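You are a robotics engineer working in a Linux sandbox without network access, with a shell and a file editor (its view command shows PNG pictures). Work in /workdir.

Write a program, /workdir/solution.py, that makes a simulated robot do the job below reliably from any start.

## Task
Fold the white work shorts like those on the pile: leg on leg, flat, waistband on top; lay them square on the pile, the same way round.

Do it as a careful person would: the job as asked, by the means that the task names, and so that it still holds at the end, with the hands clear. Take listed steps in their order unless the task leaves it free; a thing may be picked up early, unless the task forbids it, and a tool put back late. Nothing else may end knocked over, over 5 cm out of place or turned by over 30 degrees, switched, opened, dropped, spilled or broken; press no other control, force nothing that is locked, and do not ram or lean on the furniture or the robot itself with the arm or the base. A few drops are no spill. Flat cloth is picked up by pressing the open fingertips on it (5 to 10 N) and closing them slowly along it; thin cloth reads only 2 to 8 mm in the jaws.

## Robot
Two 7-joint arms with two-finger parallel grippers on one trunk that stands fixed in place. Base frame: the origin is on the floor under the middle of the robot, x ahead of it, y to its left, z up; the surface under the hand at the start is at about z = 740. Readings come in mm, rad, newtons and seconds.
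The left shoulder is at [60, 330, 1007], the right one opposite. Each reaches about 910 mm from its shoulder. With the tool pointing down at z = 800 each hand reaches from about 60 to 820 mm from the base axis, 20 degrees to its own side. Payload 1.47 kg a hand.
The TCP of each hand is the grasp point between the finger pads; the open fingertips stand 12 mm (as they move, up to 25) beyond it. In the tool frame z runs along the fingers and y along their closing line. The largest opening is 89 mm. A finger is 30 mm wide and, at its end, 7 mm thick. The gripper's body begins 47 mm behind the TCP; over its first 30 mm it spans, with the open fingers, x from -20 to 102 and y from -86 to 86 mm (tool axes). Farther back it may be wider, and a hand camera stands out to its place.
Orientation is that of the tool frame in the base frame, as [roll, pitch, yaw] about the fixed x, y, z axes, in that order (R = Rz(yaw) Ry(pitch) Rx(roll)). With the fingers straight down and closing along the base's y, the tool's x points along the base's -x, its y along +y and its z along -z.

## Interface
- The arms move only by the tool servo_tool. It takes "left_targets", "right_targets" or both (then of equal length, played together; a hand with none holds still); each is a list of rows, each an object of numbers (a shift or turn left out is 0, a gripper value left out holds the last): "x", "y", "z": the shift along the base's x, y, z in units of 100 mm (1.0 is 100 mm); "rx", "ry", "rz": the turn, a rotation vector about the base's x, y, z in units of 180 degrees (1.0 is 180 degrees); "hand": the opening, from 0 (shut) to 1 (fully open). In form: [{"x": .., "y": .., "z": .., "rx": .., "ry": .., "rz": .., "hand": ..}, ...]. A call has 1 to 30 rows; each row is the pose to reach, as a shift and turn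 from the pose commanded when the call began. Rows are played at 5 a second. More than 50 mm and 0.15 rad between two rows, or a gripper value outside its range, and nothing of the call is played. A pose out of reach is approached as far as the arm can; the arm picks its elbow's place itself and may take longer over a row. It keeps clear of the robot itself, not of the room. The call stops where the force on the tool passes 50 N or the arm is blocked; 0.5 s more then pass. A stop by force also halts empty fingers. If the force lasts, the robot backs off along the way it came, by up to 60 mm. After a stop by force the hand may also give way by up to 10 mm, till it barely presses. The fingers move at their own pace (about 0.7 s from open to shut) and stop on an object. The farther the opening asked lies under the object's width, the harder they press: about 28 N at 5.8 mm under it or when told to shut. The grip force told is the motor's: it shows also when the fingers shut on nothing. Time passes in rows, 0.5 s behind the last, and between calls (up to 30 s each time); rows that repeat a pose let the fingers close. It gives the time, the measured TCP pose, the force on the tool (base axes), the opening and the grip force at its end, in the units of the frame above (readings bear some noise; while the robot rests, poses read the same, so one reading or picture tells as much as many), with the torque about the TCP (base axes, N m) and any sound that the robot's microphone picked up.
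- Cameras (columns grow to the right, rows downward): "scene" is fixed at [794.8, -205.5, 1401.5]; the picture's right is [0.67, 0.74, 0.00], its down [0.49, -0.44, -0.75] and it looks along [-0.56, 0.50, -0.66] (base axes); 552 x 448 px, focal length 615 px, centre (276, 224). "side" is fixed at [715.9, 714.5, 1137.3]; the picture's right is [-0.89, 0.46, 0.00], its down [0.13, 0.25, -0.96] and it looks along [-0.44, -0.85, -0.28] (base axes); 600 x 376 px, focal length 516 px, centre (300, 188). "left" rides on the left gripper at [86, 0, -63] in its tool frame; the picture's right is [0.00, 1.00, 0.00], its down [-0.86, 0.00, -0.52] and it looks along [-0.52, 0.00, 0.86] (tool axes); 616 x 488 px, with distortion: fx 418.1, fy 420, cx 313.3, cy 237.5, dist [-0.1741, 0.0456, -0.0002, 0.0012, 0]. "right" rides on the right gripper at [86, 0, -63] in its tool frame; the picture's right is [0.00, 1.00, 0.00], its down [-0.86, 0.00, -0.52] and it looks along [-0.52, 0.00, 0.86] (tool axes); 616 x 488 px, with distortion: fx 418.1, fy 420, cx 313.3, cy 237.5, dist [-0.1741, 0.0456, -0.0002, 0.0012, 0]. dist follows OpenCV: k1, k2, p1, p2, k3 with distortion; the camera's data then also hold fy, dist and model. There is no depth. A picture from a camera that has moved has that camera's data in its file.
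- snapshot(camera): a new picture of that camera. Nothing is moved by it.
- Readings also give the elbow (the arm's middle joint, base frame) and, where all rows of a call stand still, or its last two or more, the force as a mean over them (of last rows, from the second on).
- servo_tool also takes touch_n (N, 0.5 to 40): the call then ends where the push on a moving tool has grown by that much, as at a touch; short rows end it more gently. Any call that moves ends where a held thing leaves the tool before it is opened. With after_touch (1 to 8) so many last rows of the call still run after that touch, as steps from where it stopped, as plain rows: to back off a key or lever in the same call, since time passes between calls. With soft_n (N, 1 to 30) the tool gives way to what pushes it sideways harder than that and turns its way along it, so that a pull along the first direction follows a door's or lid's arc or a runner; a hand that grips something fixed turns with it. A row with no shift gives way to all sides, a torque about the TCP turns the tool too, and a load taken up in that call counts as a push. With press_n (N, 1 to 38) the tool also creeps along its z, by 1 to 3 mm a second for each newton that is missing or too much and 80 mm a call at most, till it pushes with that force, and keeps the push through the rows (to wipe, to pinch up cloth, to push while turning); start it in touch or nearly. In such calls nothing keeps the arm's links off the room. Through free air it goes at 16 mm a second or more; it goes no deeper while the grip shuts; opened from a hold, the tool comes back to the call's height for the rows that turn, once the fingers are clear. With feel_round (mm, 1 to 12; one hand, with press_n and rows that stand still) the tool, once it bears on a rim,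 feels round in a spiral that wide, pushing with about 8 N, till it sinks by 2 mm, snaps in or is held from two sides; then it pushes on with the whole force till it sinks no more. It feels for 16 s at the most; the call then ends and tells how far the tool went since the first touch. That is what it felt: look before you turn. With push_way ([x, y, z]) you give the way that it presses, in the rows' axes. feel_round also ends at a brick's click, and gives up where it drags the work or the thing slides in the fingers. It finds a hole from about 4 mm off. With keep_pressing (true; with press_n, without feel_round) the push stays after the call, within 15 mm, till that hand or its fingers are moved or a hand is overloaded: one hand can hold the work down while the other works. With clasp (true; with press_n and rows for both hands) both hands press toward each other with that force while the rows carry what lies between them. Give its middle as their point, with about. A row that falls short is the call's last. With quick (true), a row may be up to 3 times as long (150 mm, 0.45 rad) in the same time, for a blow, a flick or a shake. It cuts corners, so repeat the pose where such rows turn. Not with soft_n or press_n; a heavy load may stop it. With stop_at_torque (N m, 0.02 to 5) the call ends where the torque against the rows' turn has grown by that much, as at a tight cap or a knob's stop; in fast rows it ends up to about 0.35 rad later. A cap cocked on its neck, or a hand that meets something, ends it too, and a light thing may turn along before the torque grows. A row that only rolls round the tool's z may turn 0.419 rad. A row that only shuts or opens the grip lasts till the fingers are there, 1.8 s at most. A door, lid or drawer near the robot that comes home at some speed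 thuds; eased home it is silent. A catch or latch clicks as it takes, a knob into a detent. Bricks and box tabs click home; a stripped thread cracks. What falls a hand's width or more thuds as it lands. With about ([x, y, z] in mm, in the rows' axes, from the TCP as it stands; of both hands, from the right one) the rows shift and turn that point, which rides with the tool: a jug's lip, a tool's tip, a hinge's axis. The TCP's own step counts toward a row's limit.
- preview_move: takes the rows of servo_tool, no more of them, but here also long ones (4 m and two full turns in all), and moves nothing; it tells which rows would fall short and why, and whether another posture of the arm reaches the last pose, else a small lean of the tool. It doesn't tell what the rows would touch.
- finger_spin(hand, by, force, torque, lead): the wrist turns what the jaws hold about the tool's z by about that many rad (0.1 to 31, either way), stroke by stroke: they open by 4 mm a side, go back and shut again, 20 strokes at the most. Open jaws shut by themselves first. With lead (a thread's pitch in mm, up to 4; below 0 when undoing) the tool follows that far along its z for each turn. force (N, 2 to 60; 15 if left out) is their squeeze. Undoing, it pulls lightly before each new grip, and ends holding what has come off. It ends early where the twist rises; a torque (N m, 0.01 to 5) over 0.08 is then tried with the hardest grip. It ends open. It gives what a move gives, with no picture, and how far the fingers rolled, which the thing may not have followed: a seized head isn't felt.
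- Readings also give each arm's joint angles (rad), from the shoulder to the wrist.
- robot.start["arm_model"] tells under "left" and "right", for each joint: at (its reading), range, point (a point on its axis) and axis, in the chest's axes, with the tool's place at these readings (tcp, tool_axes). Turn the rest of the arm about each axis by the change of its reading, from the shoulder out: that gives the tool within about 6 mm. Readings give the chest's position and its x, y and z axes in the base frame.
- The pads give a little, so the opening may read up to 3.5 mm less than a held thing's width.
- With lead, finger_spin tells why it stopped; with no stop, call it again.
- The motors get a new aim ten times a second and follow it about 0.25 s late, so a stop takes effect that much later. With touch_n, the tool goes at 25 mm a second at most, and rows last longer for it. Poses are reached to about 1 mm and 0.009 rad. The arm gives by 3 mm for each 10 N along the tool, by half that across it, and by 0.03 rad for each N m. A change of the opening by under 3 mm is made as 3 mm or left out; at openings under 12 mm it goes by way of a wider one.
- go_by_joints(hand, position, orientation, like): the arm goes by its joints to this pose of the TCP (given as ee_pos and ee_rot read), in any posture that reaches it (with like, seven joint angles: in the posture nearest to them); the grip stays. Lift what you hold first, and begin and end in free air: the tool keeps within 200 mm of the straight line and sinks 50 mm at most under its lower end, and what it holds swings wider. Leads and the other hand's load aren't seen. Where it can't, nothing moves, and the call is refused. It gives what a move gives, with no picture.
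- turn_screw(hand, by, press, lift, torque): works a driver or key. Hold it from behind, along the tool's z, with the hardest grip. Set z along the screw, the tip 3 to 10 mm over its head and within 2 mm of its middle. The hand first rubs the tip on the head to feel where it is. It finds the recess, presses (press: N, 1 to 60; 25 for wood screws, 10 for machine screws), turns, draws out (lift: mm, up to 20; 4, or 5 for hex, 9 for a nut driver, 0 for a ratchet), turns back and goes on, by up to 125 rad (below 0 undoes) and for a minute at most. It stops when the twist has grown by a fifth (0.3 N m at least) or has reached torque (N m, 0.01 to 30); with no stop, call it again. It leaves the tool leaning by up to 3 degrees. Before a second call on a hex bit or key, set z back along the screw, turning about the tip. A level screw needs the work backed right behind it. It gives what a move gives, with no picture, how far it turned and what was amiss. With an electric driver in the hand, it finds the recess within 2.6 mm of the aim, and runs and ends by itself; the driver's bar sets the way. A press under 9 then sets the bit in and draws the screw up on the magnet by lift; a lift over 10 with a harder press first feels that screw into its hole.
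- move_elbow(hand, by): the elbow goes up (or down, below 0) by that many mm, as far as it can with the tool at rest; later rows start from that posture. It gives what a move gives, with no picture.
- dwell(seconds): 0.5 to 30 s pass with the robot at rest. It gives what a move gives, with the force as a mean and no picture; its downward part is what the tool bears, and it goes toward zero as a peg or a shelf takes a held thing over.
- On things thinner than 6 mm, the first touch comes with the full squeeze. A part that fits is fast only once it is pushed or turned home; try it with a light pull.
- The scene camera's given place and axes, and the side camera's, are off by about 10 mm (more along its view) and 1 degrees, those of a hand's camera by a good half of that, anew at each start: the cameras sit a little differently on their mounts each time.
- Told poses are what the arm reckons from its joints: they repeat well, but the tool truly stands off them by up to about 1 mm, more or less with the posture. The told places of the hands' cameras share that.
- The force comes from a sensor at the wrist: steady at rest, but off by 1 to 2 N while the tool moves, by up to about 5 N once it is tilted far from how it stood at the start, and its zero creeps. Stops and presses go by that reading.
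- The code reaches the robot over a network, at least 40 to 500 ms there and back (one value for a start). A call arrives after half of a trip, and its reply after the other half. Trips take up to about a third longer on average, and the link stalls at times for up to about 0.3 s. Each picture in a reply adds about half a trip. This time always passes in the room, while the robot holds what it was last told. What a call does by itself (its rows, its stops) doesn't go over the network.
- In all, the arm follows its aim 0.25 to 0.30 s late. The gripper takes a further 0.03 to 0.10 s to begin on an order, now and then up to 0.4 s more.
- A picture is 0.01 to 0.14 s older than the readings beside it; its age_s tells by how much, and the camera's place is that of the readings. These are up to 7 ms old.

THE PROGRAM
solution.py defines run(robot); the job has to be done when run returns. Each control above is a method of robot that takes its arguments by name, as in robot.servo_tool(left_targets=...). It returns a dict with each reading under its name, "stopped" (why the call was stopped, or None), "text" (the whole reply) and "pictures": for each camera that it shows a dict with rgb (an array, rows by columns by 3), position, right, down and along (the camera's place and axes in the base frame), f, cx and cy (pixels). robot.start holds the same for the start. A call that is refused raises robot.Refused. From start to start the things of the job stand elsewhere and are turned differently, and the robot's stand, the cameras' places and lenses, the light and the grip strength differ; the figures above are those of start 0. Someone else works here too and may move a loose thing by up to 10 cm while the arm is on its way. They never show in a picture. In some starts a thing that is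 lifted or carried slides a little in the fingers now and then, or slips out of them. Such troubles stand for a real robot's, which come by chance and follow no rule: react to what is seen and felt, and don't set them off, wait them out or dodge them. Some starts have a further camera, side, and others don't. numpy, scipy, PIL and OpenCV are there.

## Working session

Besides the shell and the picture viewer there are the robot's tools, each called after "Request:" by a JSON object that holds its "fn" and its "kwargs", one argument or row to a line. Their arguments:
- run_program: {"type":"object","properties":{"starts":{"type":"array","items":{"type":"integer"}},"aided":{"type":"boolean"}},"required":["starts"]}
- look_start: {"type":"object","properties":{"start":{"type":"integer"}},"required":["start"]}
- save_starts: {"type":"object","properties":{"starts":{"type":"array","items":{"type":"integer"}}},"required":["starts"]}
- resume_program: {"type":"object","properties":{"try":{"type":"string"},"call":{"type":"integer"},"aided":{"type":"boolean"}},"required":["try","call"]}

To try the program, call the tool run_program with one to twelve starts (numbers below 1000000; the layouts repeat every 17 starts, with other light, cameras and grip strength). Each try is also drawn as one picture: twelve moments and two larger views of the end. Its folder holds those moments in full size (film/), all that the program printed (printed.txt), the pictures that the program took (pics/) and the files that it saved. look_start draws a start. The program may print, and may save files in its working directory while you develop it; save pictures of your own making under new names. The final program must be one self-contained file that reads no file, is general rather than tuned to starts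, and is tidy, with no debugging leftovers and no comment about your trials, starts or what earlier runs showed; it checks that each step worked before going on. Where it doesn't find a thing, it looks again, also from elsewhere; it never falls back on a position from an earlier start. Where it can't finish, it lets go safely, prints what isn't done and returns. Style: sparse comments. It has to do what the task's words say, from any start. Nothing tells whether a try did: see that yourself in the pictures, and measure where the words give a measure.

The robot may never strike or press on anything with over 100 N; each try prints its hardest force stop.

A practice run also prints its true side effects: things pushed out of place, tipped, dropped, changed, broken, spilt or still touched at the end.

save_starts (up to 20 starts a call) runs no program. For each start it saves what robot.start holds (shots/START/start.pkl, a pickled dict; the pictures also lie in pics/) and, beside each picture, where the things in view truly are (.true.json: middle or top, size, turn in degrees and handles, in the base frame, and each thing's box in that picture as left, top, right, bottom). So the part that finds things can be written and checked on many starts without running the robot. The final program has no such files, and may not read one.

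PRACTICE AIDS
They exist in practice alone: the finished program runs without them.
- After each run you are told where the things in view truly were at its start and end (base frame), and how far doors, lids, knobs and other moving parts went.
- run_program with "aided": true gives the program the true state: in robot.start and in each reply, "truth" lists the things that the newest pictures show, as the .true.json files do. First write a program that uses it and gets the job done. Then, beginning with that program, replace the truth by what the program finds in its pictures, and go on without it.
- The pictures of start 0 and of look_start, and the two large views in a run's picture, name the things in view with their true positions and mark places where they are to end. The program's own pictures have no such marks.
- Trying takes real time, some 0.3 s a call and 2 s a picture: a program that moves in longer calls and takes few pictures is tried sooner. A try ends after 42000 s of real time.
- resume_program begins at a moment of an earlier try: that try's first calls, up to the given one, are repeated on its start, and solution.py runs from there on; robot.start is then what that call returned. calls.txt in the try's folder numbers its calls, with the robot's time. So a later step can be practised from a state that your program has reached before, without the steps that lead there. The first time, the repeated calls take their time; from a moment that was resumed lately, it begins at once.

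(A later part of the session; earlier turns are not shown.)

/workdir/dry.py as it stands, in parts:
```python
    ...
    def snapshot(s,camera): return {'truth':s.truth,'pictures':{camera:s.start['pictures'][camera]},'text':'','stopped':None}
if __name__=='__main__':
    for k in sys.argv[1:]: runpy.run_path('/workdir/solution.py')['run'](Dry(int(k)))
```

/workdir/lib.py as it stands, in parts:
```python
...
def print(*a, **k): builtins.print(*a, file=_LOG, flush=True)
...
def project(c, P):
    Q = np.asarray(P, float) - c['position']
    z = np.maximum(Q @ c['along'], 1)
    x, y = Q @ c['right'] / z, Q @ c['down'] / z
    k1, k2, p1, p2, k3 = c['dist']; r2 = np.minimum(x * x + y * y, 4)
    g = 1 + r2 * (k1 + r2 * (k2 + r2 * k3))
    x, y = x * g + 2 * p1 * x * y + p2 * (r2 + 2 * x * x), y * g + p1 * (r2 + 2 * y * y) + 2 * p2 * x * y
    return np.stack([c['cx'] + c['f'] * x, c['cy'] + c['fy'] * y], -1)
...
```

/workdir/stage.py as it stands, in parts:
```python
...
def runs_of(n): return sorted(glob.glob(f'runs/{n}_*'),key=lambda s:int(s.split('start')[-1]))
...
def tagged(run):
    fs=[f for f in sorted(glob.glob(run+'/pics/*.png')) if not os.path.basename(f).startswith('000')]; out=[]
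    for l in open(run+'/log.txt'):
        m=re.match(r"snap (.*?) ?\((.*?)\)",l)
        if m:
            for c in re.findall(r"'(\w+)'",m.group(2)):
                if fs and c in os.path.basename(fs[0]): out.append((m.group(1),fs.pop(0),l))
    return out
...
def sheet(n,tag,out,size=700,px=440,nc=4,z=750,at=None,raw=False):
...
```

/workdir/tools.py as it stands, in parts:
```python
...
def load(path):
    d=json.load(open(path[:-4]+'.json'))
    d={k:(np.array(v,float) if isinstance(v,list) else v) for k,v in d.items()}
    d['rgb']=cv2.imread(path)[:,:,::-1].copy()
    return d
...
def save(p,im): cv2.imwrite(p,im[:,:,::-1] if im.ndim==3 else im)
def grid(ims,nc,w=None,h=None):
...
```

View /workdir/pics/s1.png

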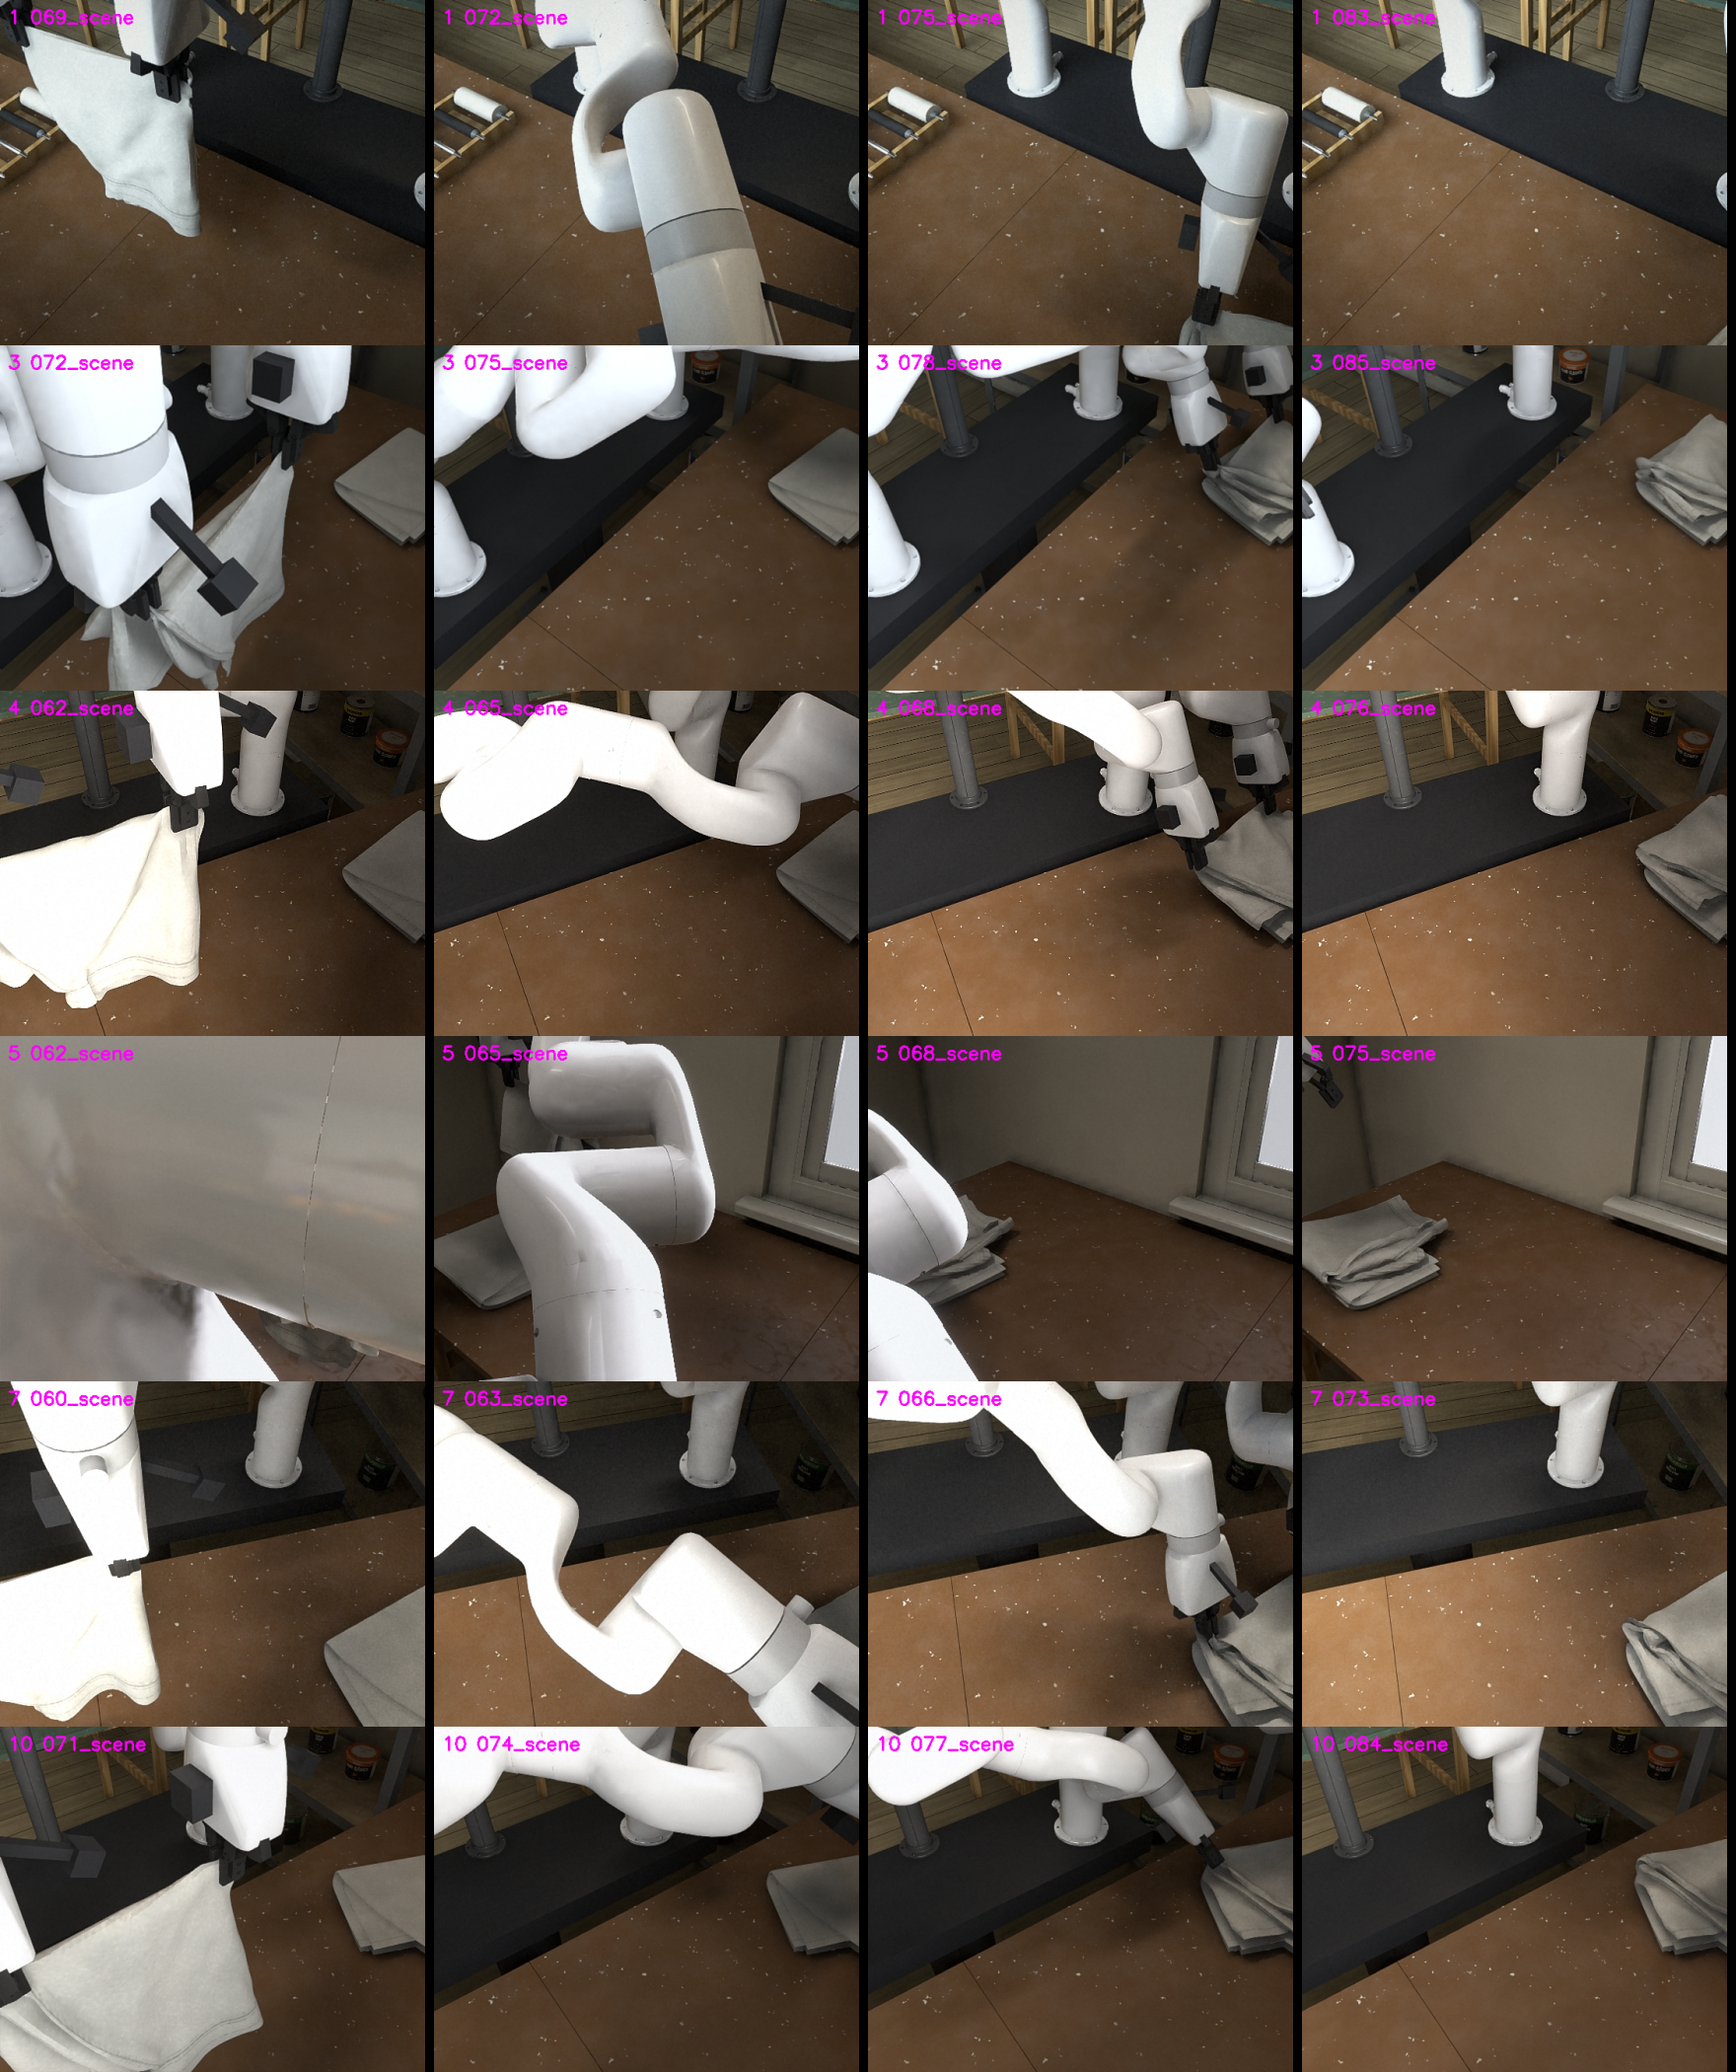

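```bash
cd /workdir && python - <<'E'
import json,pickle
d=pickle.load(open('shots/0/start.pkl','rb'))
print(d.keys())
for t in json.load(open('shots/0/pics/000_side.true.json'))['things']: print(t)
for t in json.load(open('shots/0/pics/000_left.true.json'))['things']: print(t)
E
for s in 1 2 3 4 5 7 8 9 10; do echo == $s; grep -E "^(rail |gap|offs|corners)" runs/007_start$s/log.txt;  grep -E "^snap" runs/007_start$s/log.txt | tail -1 | cut -c1-300; done; ls runs/007_start7 runs/007_start7/film; ls runs/007_start7/pics | tail
```

```text
dict_keys(['stopped', 'text', 'time', 'left_ee_pos', 'left_ee_rot', 'left_wrist_force', 'left_wrist_torque', 'left_width', 'left_gripper_force', 'left_joint angles', 'left_elbow', 'right_ee_pos', 'right_ee_rot', 'right_wrist_force', 'right_wrist_torque', 'right_width', 'right_gripper_force', 'right_joint angles', 'right_elbow', 'chest position', 'chest axes', 'pictures', 'arm_model'])
{'name': 'white work shorts', 'centre': [481.0, 145.0, 773.0], 'corners': [[351.0, 152.0, 743.0], [446.0, 14.0, 748.0], [582.0, 53.0, 750.0], [552.0, 254.0, 742.0]], 'top_z': 860.0, 'own_corners': [[438.0, 168.0, 741.0], [410.0, 54.0, 741.0], [511.0, 9.0, 745.0], [578.0, 145.0, 743.0]], 'lies_open': 0.19, 'neck': [480.0, 65.0, 741.0], 'box': [168, 270, 341, 376]}
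{'name': 'folded white work shorts', 'centre': [506.0, 550.0, 764.0], 'size': [317.0, 278.0, 16.0], 'yaw': -86.0, 'tilt': 0, 'foot_top_z': [756.0, 772.0]}
{'name': 'folded white work shorts', 'centre': [499.0, 550.0, 748.0], 'size': [317.0, 278.0, 16.0], 'yaw': -88.0, 'tilt': 0, 'foot_top_z': [737.0, 758.0]}
{'name': 'guide rod', 'centre': [430.0, -420.0, 772.0], 'size': [178.0, 14.0, 14.0], 'yaw': -90.0, 'tilt': 0, 'foot_top_z': [765.0, 779.0], 'box': [172, 190, 196, 214]}
{'name': 'press roller', 'centre': [370.0, -420.0, 772.0], 'size': [182.0, 24.0, 24.0], 'yaw': -90.0, 'tilt': 0, 'foot_top_z': [760.0, 784.0], 'box': [195, 187, 222, 210]}
{'name': 'roller rest', 'centre': [395.0, -420.0, 758.0], 'size': [166.0, 230.0, 36.0], 'yaw': -90.0, 'tilt': 0, 'foot_top_z': [740.0, 776.0], 'box': [141, 185, 256, 231]}
{'name': 'ribbed paste roller', 'centre': [300.0, -420.0, 772.0], 'size': [182.0, 44.0, 44.0], 'yaw': -90.0, 'tilt': 0, 'foot_top_z': [750.0, 794.0], 'box': [219, 180, 253, 206]}
{'name': 'roll spindle', 'centre': [490.0, -427.0, 772.0], 'size': [202.0, 22.0, 22.0], 'yaw': -90.0, 'tilt': 0, 'foot_top_z': [761.0, 783.0], 'box': [143, 189, 168, 218]}
{'name': 'white work shorts', 'centre': [481.0, 145.0, 773.0], 'corners': [[351.0, 152.0, 743.0], [446.0, 14.0, 748.0], [582.0, 53.0, 750.0], [552.0, 254.0, 742.0]], 'top_z': 860.0, 'own_corners': [[438.0, 168.0, 741.0], [410.0, 54.0, 741.0], [511.0, 9.0, 745.0], [578.0, 145.0, 743.0]], 'lies_open': 0.19, 'neck': [480.0, 65.0, 741.0], 'box': [-17, -33, 193, 228]}
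{'name': 'folded white work shorts', 'centre': [506.0, 550.0, 764.0], 'size': [317.0, 278.0, 16.0], 'yaw': -86.0, 'tilt': 0, 'foot_top_z': [756.0, 772.0], 'box': [358, -36, 646, 278]}
{'name': 'folded white work shorts', 'centre': [499.0, 550.0, 748.0], 'size': [317.0, 278.0, 16.0], 'yaw': -88.0, 'tilt': 0, 'foot_top_z': [737.0, 758.0], 'box': [479, 208, 646, 270]}
{'name': 'guide rod', 'centre': [430.0, -420.0, 772.0], 'size': [178.0, 14.0, 14.0], 'yaw': -90.0, 'tilt': 0, 'foot_top_z': [765.0, 779.0]}
{'name': 'press roller', 'centre': [370.0, -420.0, 772.0], 'size': [182.0, 24.0, 24.0], 'yaw': -90.0, 'tilt': 0, 'foot_top_z': [760.0, 784.0]}
{'name': 'roller rest', 'centre': [395.0, -420.0, 758.0], 'size': [166.0, 230.0, 36.0], 'yaw': -90.0, 'tilt': 0, 'foot_top_z': [740.0, 776.0]}
{'name': 'ribbed paste roller', 'centre': [300.0, -420.0, 772.0], 'size': [182.0, 44.0, 44.0], 'yaw': -90.0, 'tilt': 0, 'foot_top_z': [750.0, 794.0]}
{'name': 'roll spindle', 'centre': [490.0, -427.0, 772.0], 'size': [202.0, 22.0, 22.0], 'yaw': -90.0, 'tilt': 0, 'foot_top_z': [761.0, 783.0]}
== 1
corners [666.88062717 190.56122266] [ 681.08786566 -124.86489714] [ 208.11365172 -262.66810547]
rail [379.45748163  11.51560131] [ 396.49266348 -256.78851289] 268.84436969683725
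gap 235.35673672287527
offs [np.float64(150.0), np.float64(130.0), np.float64(55.0), np.float64(0.0), np.float64(0.0), np.float64(0.0)]
snap  ('scene', 'side') {'own_corners': [[475.0, 350.0, 749.0], [494.0, 355.0, 768.0], [591.0, 482.0, 773.0], [579.0, 489.0, 799.0]], 'neck': [570.0, 667.0, 785.0], 'lies_open': 0.31, 'top_z': 802.0}
== 2
corners [721.11367268 260.41499395] [729.28479124 -89.32582213] [ 225.61652954 -240.80072175]
rail [416.64508746  52.60635499] [ 423.50465755 -208.05730874] 260.7539056102561
gap 226.33598754391244
offs [np.float64(65.0), np.float64(60.0), np.float64(50.0), np.float64(55.0), np.float64(65.0), np.float64(70.0)]
snap  ('scene', 'side') {'own_corners': [[432.0, 446.0, 741.0], [389.0, 440.0, 751.0], [646.0, 532.0, 782.0], [601.0, 569.0, 788.0]], 'neck': [659.0, 717.0, 774.0], 'lies_open': 0.33, 'top_z': 828.0}
== 3
corners [725.47683285  41.43464025] [ 722.99641985 -297.42778435] [ 286.46375575 -407.17156937]
rail [ 438.7235666 -114.1654827] [ 442.92358335 -393.04659525] 278.9127373892838
gap 247.78922333035075
offs [np.float64(0.0), np.float64(0.0), np.float64(0.0), np.float64(0.0), np.float64(0.0), np.float64(0.0)]
snap  ('scene', 'side') {'own_corners': [[492.0, 196.0, 773.0], [567.0, 156.0, 786.0], [709.0, 246.0, 780.0], [712.0, 297.0, 787.0]], 'neck': [718.0, 434.0, 774.0], 'lies_open': 0.31, 'top_z': 822.0}
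== 4
corners [660.02243522 184.29125232] [ 667.3714932  -167.42906185] [ 204.38587031 -260.07329304]
rail [385.10675555  -0.58623503] [ 393.60080391 -269.3070378 ] 268.8550142773359
gap 237.6466418974906
offs [np.float64(60.0), np.float64(45.0), np.float64(0.0), np.float64(0.0), np.float64(0.0), np.float64(0.0)]
snap  ('scene', 'side') {'own_corners': [[477.0, 387.0, 774.0], [479.0, 371.0, 788.0], [565.0, 493.0, 778.0], [545.0, 476.0, 794.0]], 'neck': [530.0, 647.0, 797.0], 'lies_open': 0.3, 'top_z': 806.0}
== 5
corners [719.63461096 139.52517439] [ 734.52584158 -210.28916087] [ 263.94471299 -252.92250936]
rail [435.76979836 -36.55402307] [ 446.93660825 -270.35910531] 234.07160042312043
gap 205.64450250646024
offs [np.float64(0.0), np.float64(0.0), np.float64(0.0), np.float64(0.0), np.float64(0.0), np.float64(0.0)]
snap  ('scene', 'side') {'own_corners': [[461.0, 336.0, 773.0], [503.0, 283.0, 785.0], [624.0, 343.0, 787.0], [591.0, 376.0, 784.0]], 'neck': [635.0, 515.0, 768.0], 'lies_open': 0.33, 'top_z': 816.0}
== 7
corners [722.03938887 175.68848458] [ 721.07420561 -173.49253202] [ 252. -289.]
rail [435.37148554   1.32929493] [ 440.11180096 -277.55926252] 278.9288405125808
gap 246.64689273923688
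offs [np.float64(110.0), np.float64(90.0), np.float64(0.0), np.float64(0.0), np.float64(0.0), np.float64(0.0)]
snap  ('scene', 'side') {'own_corners': [[614.0, 307.0, 774.0], [625.0, 283.0, 781.0], [722.0, 418.0, 785.0], [707.0, 444.0, 791.0]], 'neck': [669.0, 592.0, 774.0], 'lies_open': 0.29, 'top_z': 820.0}
== 8
corners [667.36587806 298.1542827 ] [678.43141652 -52.78722847] [ 217.27617948 -101.99912066]
rail [388.31655182 147.05265523] [ 397.82316744 -102.31318528] 249.54698586420466
gap 216.67730392524143
offs [np.float64(295.0), np.float64(280.0), np.float64(200.0), np.float64(130.0), np.float64(85.0), np.float64(75.0)]
snap  ('scene', 'side') {'own_corners': [[342.0, 409.0, 741.0], [390.0, 375.0, 741.0], [507.0, 399.0, 755.0], [508.0, 448.0, 753.0]], 'neck': [535.0, 560.0, 745.0], 'lies_open': 0.23, 'top_z': 808.0}
== 9
corners [656.75997895 190.79204611] [ 661.05278116 -156.94970078] [ 204.8033749  -220.97862757]
rail [384.49510085  30.88886644] [ 392.52239021 -246.05261647] 277.0577960152019
gap 255.08629095454637
offs [np.float64(75.0), np.float64(55.0), np.float64(0.0), np.float64(0.0), np.float64(0.0), np.float64(0.0)]
snap  ('scene', 'side') {'own_corners': [[509.0, 386.0, 778.0], [502.0, 340.0, 744.0], [584.0, 450.0, 786.0], [550.0, 467.0, 792.0]], 'neck': [539.0, 625.0, 776.0], 'lies_open': 0.31, 'top_z': 803.0}
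== 10
corners [720.92245569 222.07785931] [ 720.6088626  -118.69417818] [ 281.73287993 -231.89029527]
rail [438.71533179  61.92422155] [ 447.94654593 -215.85140386] 277.9289718339698
gap 243.5778095931135
offs [np.float64(0.0), np.float64(0.0), np.float64(0.0), np.float64(0.0), np.float64(0.0), np.float64(0.0)]
snap  ('scene', 'side') {'own_corners': [[441.0, 412.0, 773.0], [515.0, 360.0, 774.0], [642.0, 434.0, 781.0], [627.0, 465.0, 794.0]], 'neck': [680.0, 618.0, 778.0], 'lies_open': 0.32, 'top_z': 805.0}
runs/007_start7:
calls.txt
film
film.png
log.txt
pics
printed.txt
solution.py

runs/007_start7/film:
00_0s.png
01_15s.png
02_28s.png
03_34s.png
04_49s.png
05_62s.png
06_73s.png
07_88s.png
08_99s.png
09_103s.png
10_114s.png
11_115s.png
066_scene.json
066_scene.png
067_side.json
067_side.png
072_left.json
072_left.png
073_scene.json
073_scene.png
074_side.json
074_side.png
```

```bash
cd /workdir && cat > endview.py <<'E'
from stage import *
import pickle
PILE={0:(506,550,4),1:(517,533,16),2:(509,604,-20),3:(575,303,-9),4:(447,506,16),5:(464,398,-2),6:(435,399,18),7:(596,423,15),8:(508,662,20),9:(468,496,21),10:(517,493,-21),12:(482,509,3),13:(614,336,-5),15:(493,601,0),16:(535,704,17)}
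def framed(f,pc,psi,z=788,size=440,res=.8):
    c=load(f); g=np.array([np.cos(psi),np.sin(psi)]); l=np.array([-g[1],g[0]])
    a=np.arange(size/2,-size/2,-res); A,B=np.meshgrid(a,a,indexing='ij')
    P=np.array(pc)+A[...,None]*g+B[...,None]*l
    uv=project(c,np.dstack([P,np.full_like(A,z)])).astype(np.float32)
    im=cv2.remap(c['rgb'],uv[...,0],uv[...,1],cv2.INTER_CUBIC)
    im=np.clip(im*(220/np.percentile(im,98)),0,255).astype(np.uint8)
    px=lambda b,a:(int((size/2-b)/res),int((size/2-a)/res))
    for m,col in ((0,(0,255,0)),(15,(255,255,0)),(-25,(0,200,255))):
        cv2.rectangle(im,px(158.5+m,139+m),px(-158.5-m,-139-m),col,1)
    return im
if __name__=='__main__':
    ims=[]
    for r in runs_of(sys.argv[1]):
        k=int(r.split('start')[-1])%17
        fs=[f for t,f,l in tagged(r) if t in sys.argv[2].split('|')]
        if not fs: continue
        x,y,a=PILE[k]; im=framed(fs[-1],(x,y),np.radians(a)); cv2.putText(im,r.split('_')[-1],(10,20),0,.6,(255,0,255),2); ims.append(im)
    save('pics/s1.png',grid(ims,3 if len(ims)<10 else 4))
E
python endview.py 007 'laid on pile|end'
```

```text
(no output)
```

View /workdir/pics/s1.png

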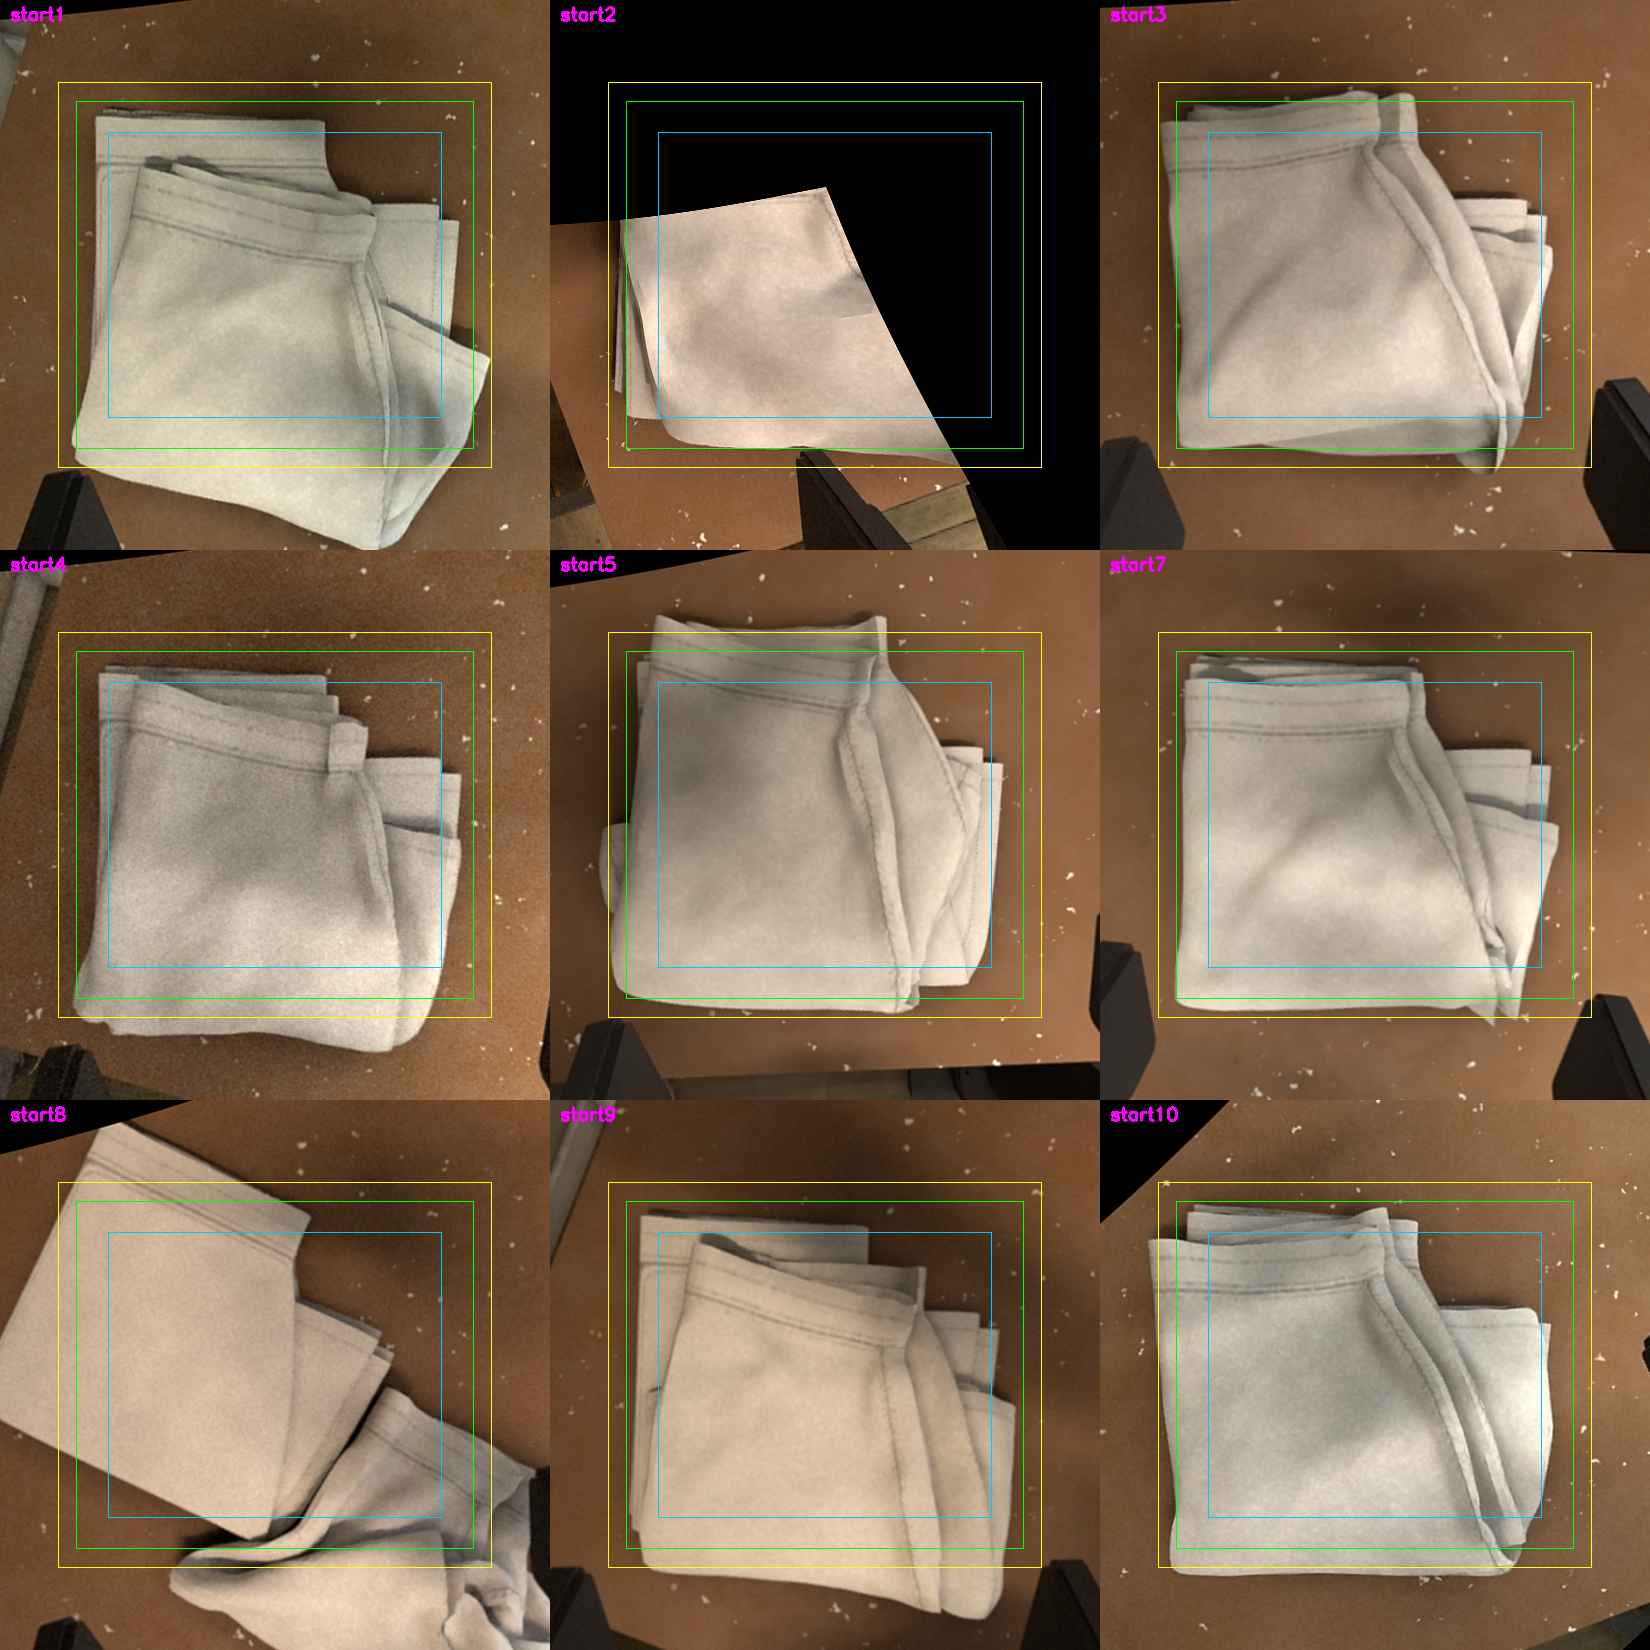

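```bash
cd /workdir && sed -n 20,75p runs/007_start15/log.txt | cut -c1-200; python -c "
from stage import *
sheet('007','flat','pics/s1.png',size=800,px=440,at=(30,0))
sheet('007','laid','pics/s2.png',raw=True,px=440)"
```

```text
   ! stopped in row 5 (left hand): the force on the tool changed by as much as was asked; the commanded pose now lies on the row's line, as far along as the tool got
pinch t 18.7 real 363 
   l [620.2, 316.4, 768.7, -0.9, -0.0, -0.0] F[-2.4, -0.1, 6.8] w2.9 g27.9 q[-0.0, 0.6, 0.0, 1.9, -0.0, 0.7, -0.9] 
   r [398.5, -362.2, 1148.7, -0.0, 0.54, 0.0] F[0.1, 0.0, 0.0] w88.8 g0.0 q[-0.1, -0.9, -0.0, 2.4, 0.0, 1.1, -0.1]
lift t 23.1 real 477 
   l [457.6, -68.2, 1406.6, -1.6, 0.57, -0.58] F[-0.7, 0.8, -0.6] w2.9 g28.0 q[0.3, 0.0, 0.5, 1.1, -0.0, 1.2, -0.8] 
   r [398.6, -362.2, 1148.6, -0.0, 0.54, 0.0] F[0.0, -0.1, -0.3] w88.8 g0.0 q[-0.1, -0.9, -0.0, 2.4, 0.0, 1.1, -0.1]
lay t 28.9 real 605 
   l [470.3, 529.2, 879.1, -1.6, 0.0, -0.49] F[-0.3, -0.1, 1.1] w2.9 g27.8 q[-0.5, 0.3, -0.1, 2.0, 0.4, 1.2, -2.5] 
   r [398.7, -362.2, 1148.6, -0.0, 0.54, 0.0] F[0.0, 0.2, -0.2] w88.8 g0.1 q[-0.1, -0.9, -0.0, 2.4, 0.0, 1.1, -0.1]
look t 31.2 real 673 
   l [470.4, 529.0, 879.1, -1.6, 0.0, -0.49] F[-0.6, -0.2, 0.9] w2.9 g27.7 q[-0.5, 0.3, -0.1, 2.0, 0.4, 1.2, -2.5] 
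   r [482.2, 129.0, 1063.0, 0.83, 0.37, 0.4] F[0.1, 0.0, 0.1] w88.8 g0.1 q[0.3, 0.1, 0.6, 1.8, -0.1, 0.6, 0.1]
snap laid ('right',) {'own_corners': [[531.0, 204.0, 742.0], [410.0, -71.0, 756.0], [694.0, 285.0, 758.0], [480.0, 514.0, 852.0]], 'neck': [601.0, 413.0, 757.0], 'lies_open': 0.5, 'top_z': 868.0}
free 0 0.75
over t 34.4 real 769 
   l [470.6, 529.7, 879.1, -1.6, 0.0, -0.49] F[-0.3, -0.1, 0.9] w2.9 g27.8 q[-0.5, 0.3, -0.1, 2.0, 0.4, 1.3, -2.5] 
   r [671.1, 275.4, 849.7, 0.63, 0.53, 0.41] F[0.1, -0.2, -0.1] w48.8 g0.1 q[0.7, 1.4, 0.2, 0.4, -0.4, 0.7, 0.3]
   ! right hand out of reach, approached as far as the arm can: row 4 (row 4: the arm is stretched; short by 43.0 mm and 0.07 rad)
touch t 36.2 real 830 
   l [470.5, 529.8, 879.0, -1.6, 0.0, -0.49] F[-0.2, 0.2, 1.0] w2.9 g28.2 q[-0.5, 0.3, -0.1, 2.0, 0.4, 1.3, -2.5] 
   r [669.7, 273.5, 825.6, 0.63, 0.52, 0.4] F[0.1, 0.1, -0.2] w48.8 g0.0 q[0.8, 1.4, 0.2, 0.4, -0.4, 0.7, 0.3]
   ! right hand out of reach, approached as far as the arm can: row 6 (row 6: the arm is stretched; short by 6.0 mm and 0.0 rad)
pinch t 37.4 real 869 
   l [470.5, 529.8, 879.0, -1.6, 0.0, -0.49] F[-0.2, 0.0, 0.9] w2.9 g28.5 q[-0.5, 0.3, -0.1, 2.0, 0.4, 1.3, -2.5] 
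   r [670.1, 273.1, 825.1, 0.63, 0.52, 0.4] F[0.0, 0.1, -0.1] w0.0 g22.7 q[0.8, 1.4, 0.2, 0.4, -0.4, 0.7, 0.3]
up t 42.6 real 1007 
   l [294.7, 268.5, 1256.5, -0.0, 0.2, -0.0] F[0.2, 0.5, -2.1] w2.9 g27.8 q[-0.6, -0.8, 0.3, 1.8, 0.3, 1.9, -0.2] 
   r [296.2, -27.6, 1256.3, 0.0, 0.2, -0.0] F[0.0, 0.0, -0.2] w0.0 g22.8 q[0.7, -0.2, 0.2, 1.5, -0.1, 1.8, 0.9]
stretch t 45.2 real 1062 
   l [295.7, 309.9, 1256.5, 0.0, 0.2, 0.0] F[-0.3, 0.4, -2.0] w2.9 g28.1 q[-0.6, -0.8, 0.2, 1.8, 0.3, 1.9, -0.3] 
   r [296.0, -70.2, 1256.1, 0.0, 0.2, -0.0] F[0.1, 0.0, -0.4] w0.0 g23.4 q[0.7, -0.4, 0.2, 1.6, -0.1, 1.8, 0.8]
layflat t 49.2 real 1188 
   l [710.5, 306.1, 784.9, -0.01, 0.0, -0.01] F[-0.8, 0.1, 1.2] w2.9 g28.0 q[-0.3, 0.9, 0.5, 1.4, -0.5, 1.0, 0.3] 
   r [709.3, -67.9, 786.2, -0.0, 0.03, 0.01] F[0.8, 0.1, 1.7] w0.0 g22.9 q[0.4, 1.0, -0.1, 1.0, 0.1, 1.1, 0.3]
grip t 50.4 real 1220 
   l [709.7, 307.9, 783.5, -0.01, 0.0, -0.01] F[-0.2, 0.2, 0.3] w39.6 g0.1 q[-0.3, 0.9, 0.5, 1.4, -0.5, 1.0, 0.3] 
   r [708.5, -67.8, 784.3, -0.0, 0.03, 0.02] F[0.5, -0.4, -0.3] w40.0 g0.0 q[0.4, 1.0, -0.1, 1.0, 0.1, 1.1, 0.3]
off t 52.3 real 1226 
   l [724.8, 331.4, 903.6, -0.01, 0.0, -0.01] F[-0.2, 0.6, 0.1] w39.6 g0.0 q[-0.3, 0.8, 0.5, 1.1, -0.4, 1.3, 0.2] 
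   r [723.5, -91.1, 903.2, -0.0, 0.03, 0.02] F[0.1, -0.1, -0.4] w40.0 g0.1 q[0.4, 1.0, -0.1, 0.8, 0.1, 1.4, 0.3]
look t 54.3 real 1232 
   l [384.9, 120.7, 1248.3, 0.01, 0.54, 0.0] F[1.0, 2.0, -0.5] w88.8 g0.1 q[-0.4, -0.8, 0.6, 1.9, 0.3, 1.4, 0.2] 
   r [350.9, -462.3, 1147.7, 0.01, 0.54, 0.0] F[0.5, 0.2, -1.0] w88.8 g0.1 q[0.1, -1.0, -0.4, 2.4, -0.3, 1.2, -0.2]
snap flat ('left',) {'own_corners': [[247.0, 430.0, 752.0], [473.0, 80.0, 756.0], [454.0, 281.0, 741.0], [698.0, 315.0, 747.0]], 'neck': [533.0, 410.0, 744.0], 'lies_open': 0.44, 'top_z': 798.0}
over t 58.0 real 1270 
   l [718.2, 333.2, 786.2, -1.43, -0.0, -0.0] F[-0.1, 0.4, 0.2] w48.8 g0.1 q[-0.3, 0.9, 0.5, 1.3, -0.4, 1.0, -1.2] 
   r [453.7, 288.3, 783.8, 1.7, -0.02, 0.18] F[-0.2, -0.5, 0.1] w48.8 g0.2 q[0.8, 1.1, 0.2, 1.0, -0.1, 1.0, -0.7]
touch t 59.9 real 1316 
   l [719.1, 334.2, 763.3, -1.43, -0.0, -0.0] F[-0.5, 0.4, 1.1] w48.8 g0.1 q[-0.3, 1.0, 0.5, 1.3, -0.4, 1.0, -1.2] 
   r [453.8, 288.3, 784.2, 1.7, -0.02, 0.18] F[0.2, -0.1, 0.2] w48.8 g0.1 q[0.8, 1.1, 0.2, 1.0, -0.1, 1.0, -0.7]
   ! stopped in row 7 (left hand): the force on the tool changed by as much as was asked; the commanded pose now lies on the row's line, as far along as the tool got
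touch t 61.5 real 1367 
   l [719.1, 334.2, 763.3, -1.43, -0.0, -0.0] F[-0.6, 0.0, 1.0] w48.8 g0.1 q[-0.3, 1.0, 0.5, 1.3, -0.4, 1.0, -1.2] 
   r [454.7, 289.7, 773.5, 1.7, -0.02, 0.18] F[0.3, 0.1, 1.5] w48.8 g0.0 q[0.8, 1.1, 0.2, 0.9, -0.1, 1.0, -0.7]
   ! stopped in row 5 (right hand): the force on the tool changed by as much as was asked; the commanded pose now lies on the row's line, as far along as the tool got
```

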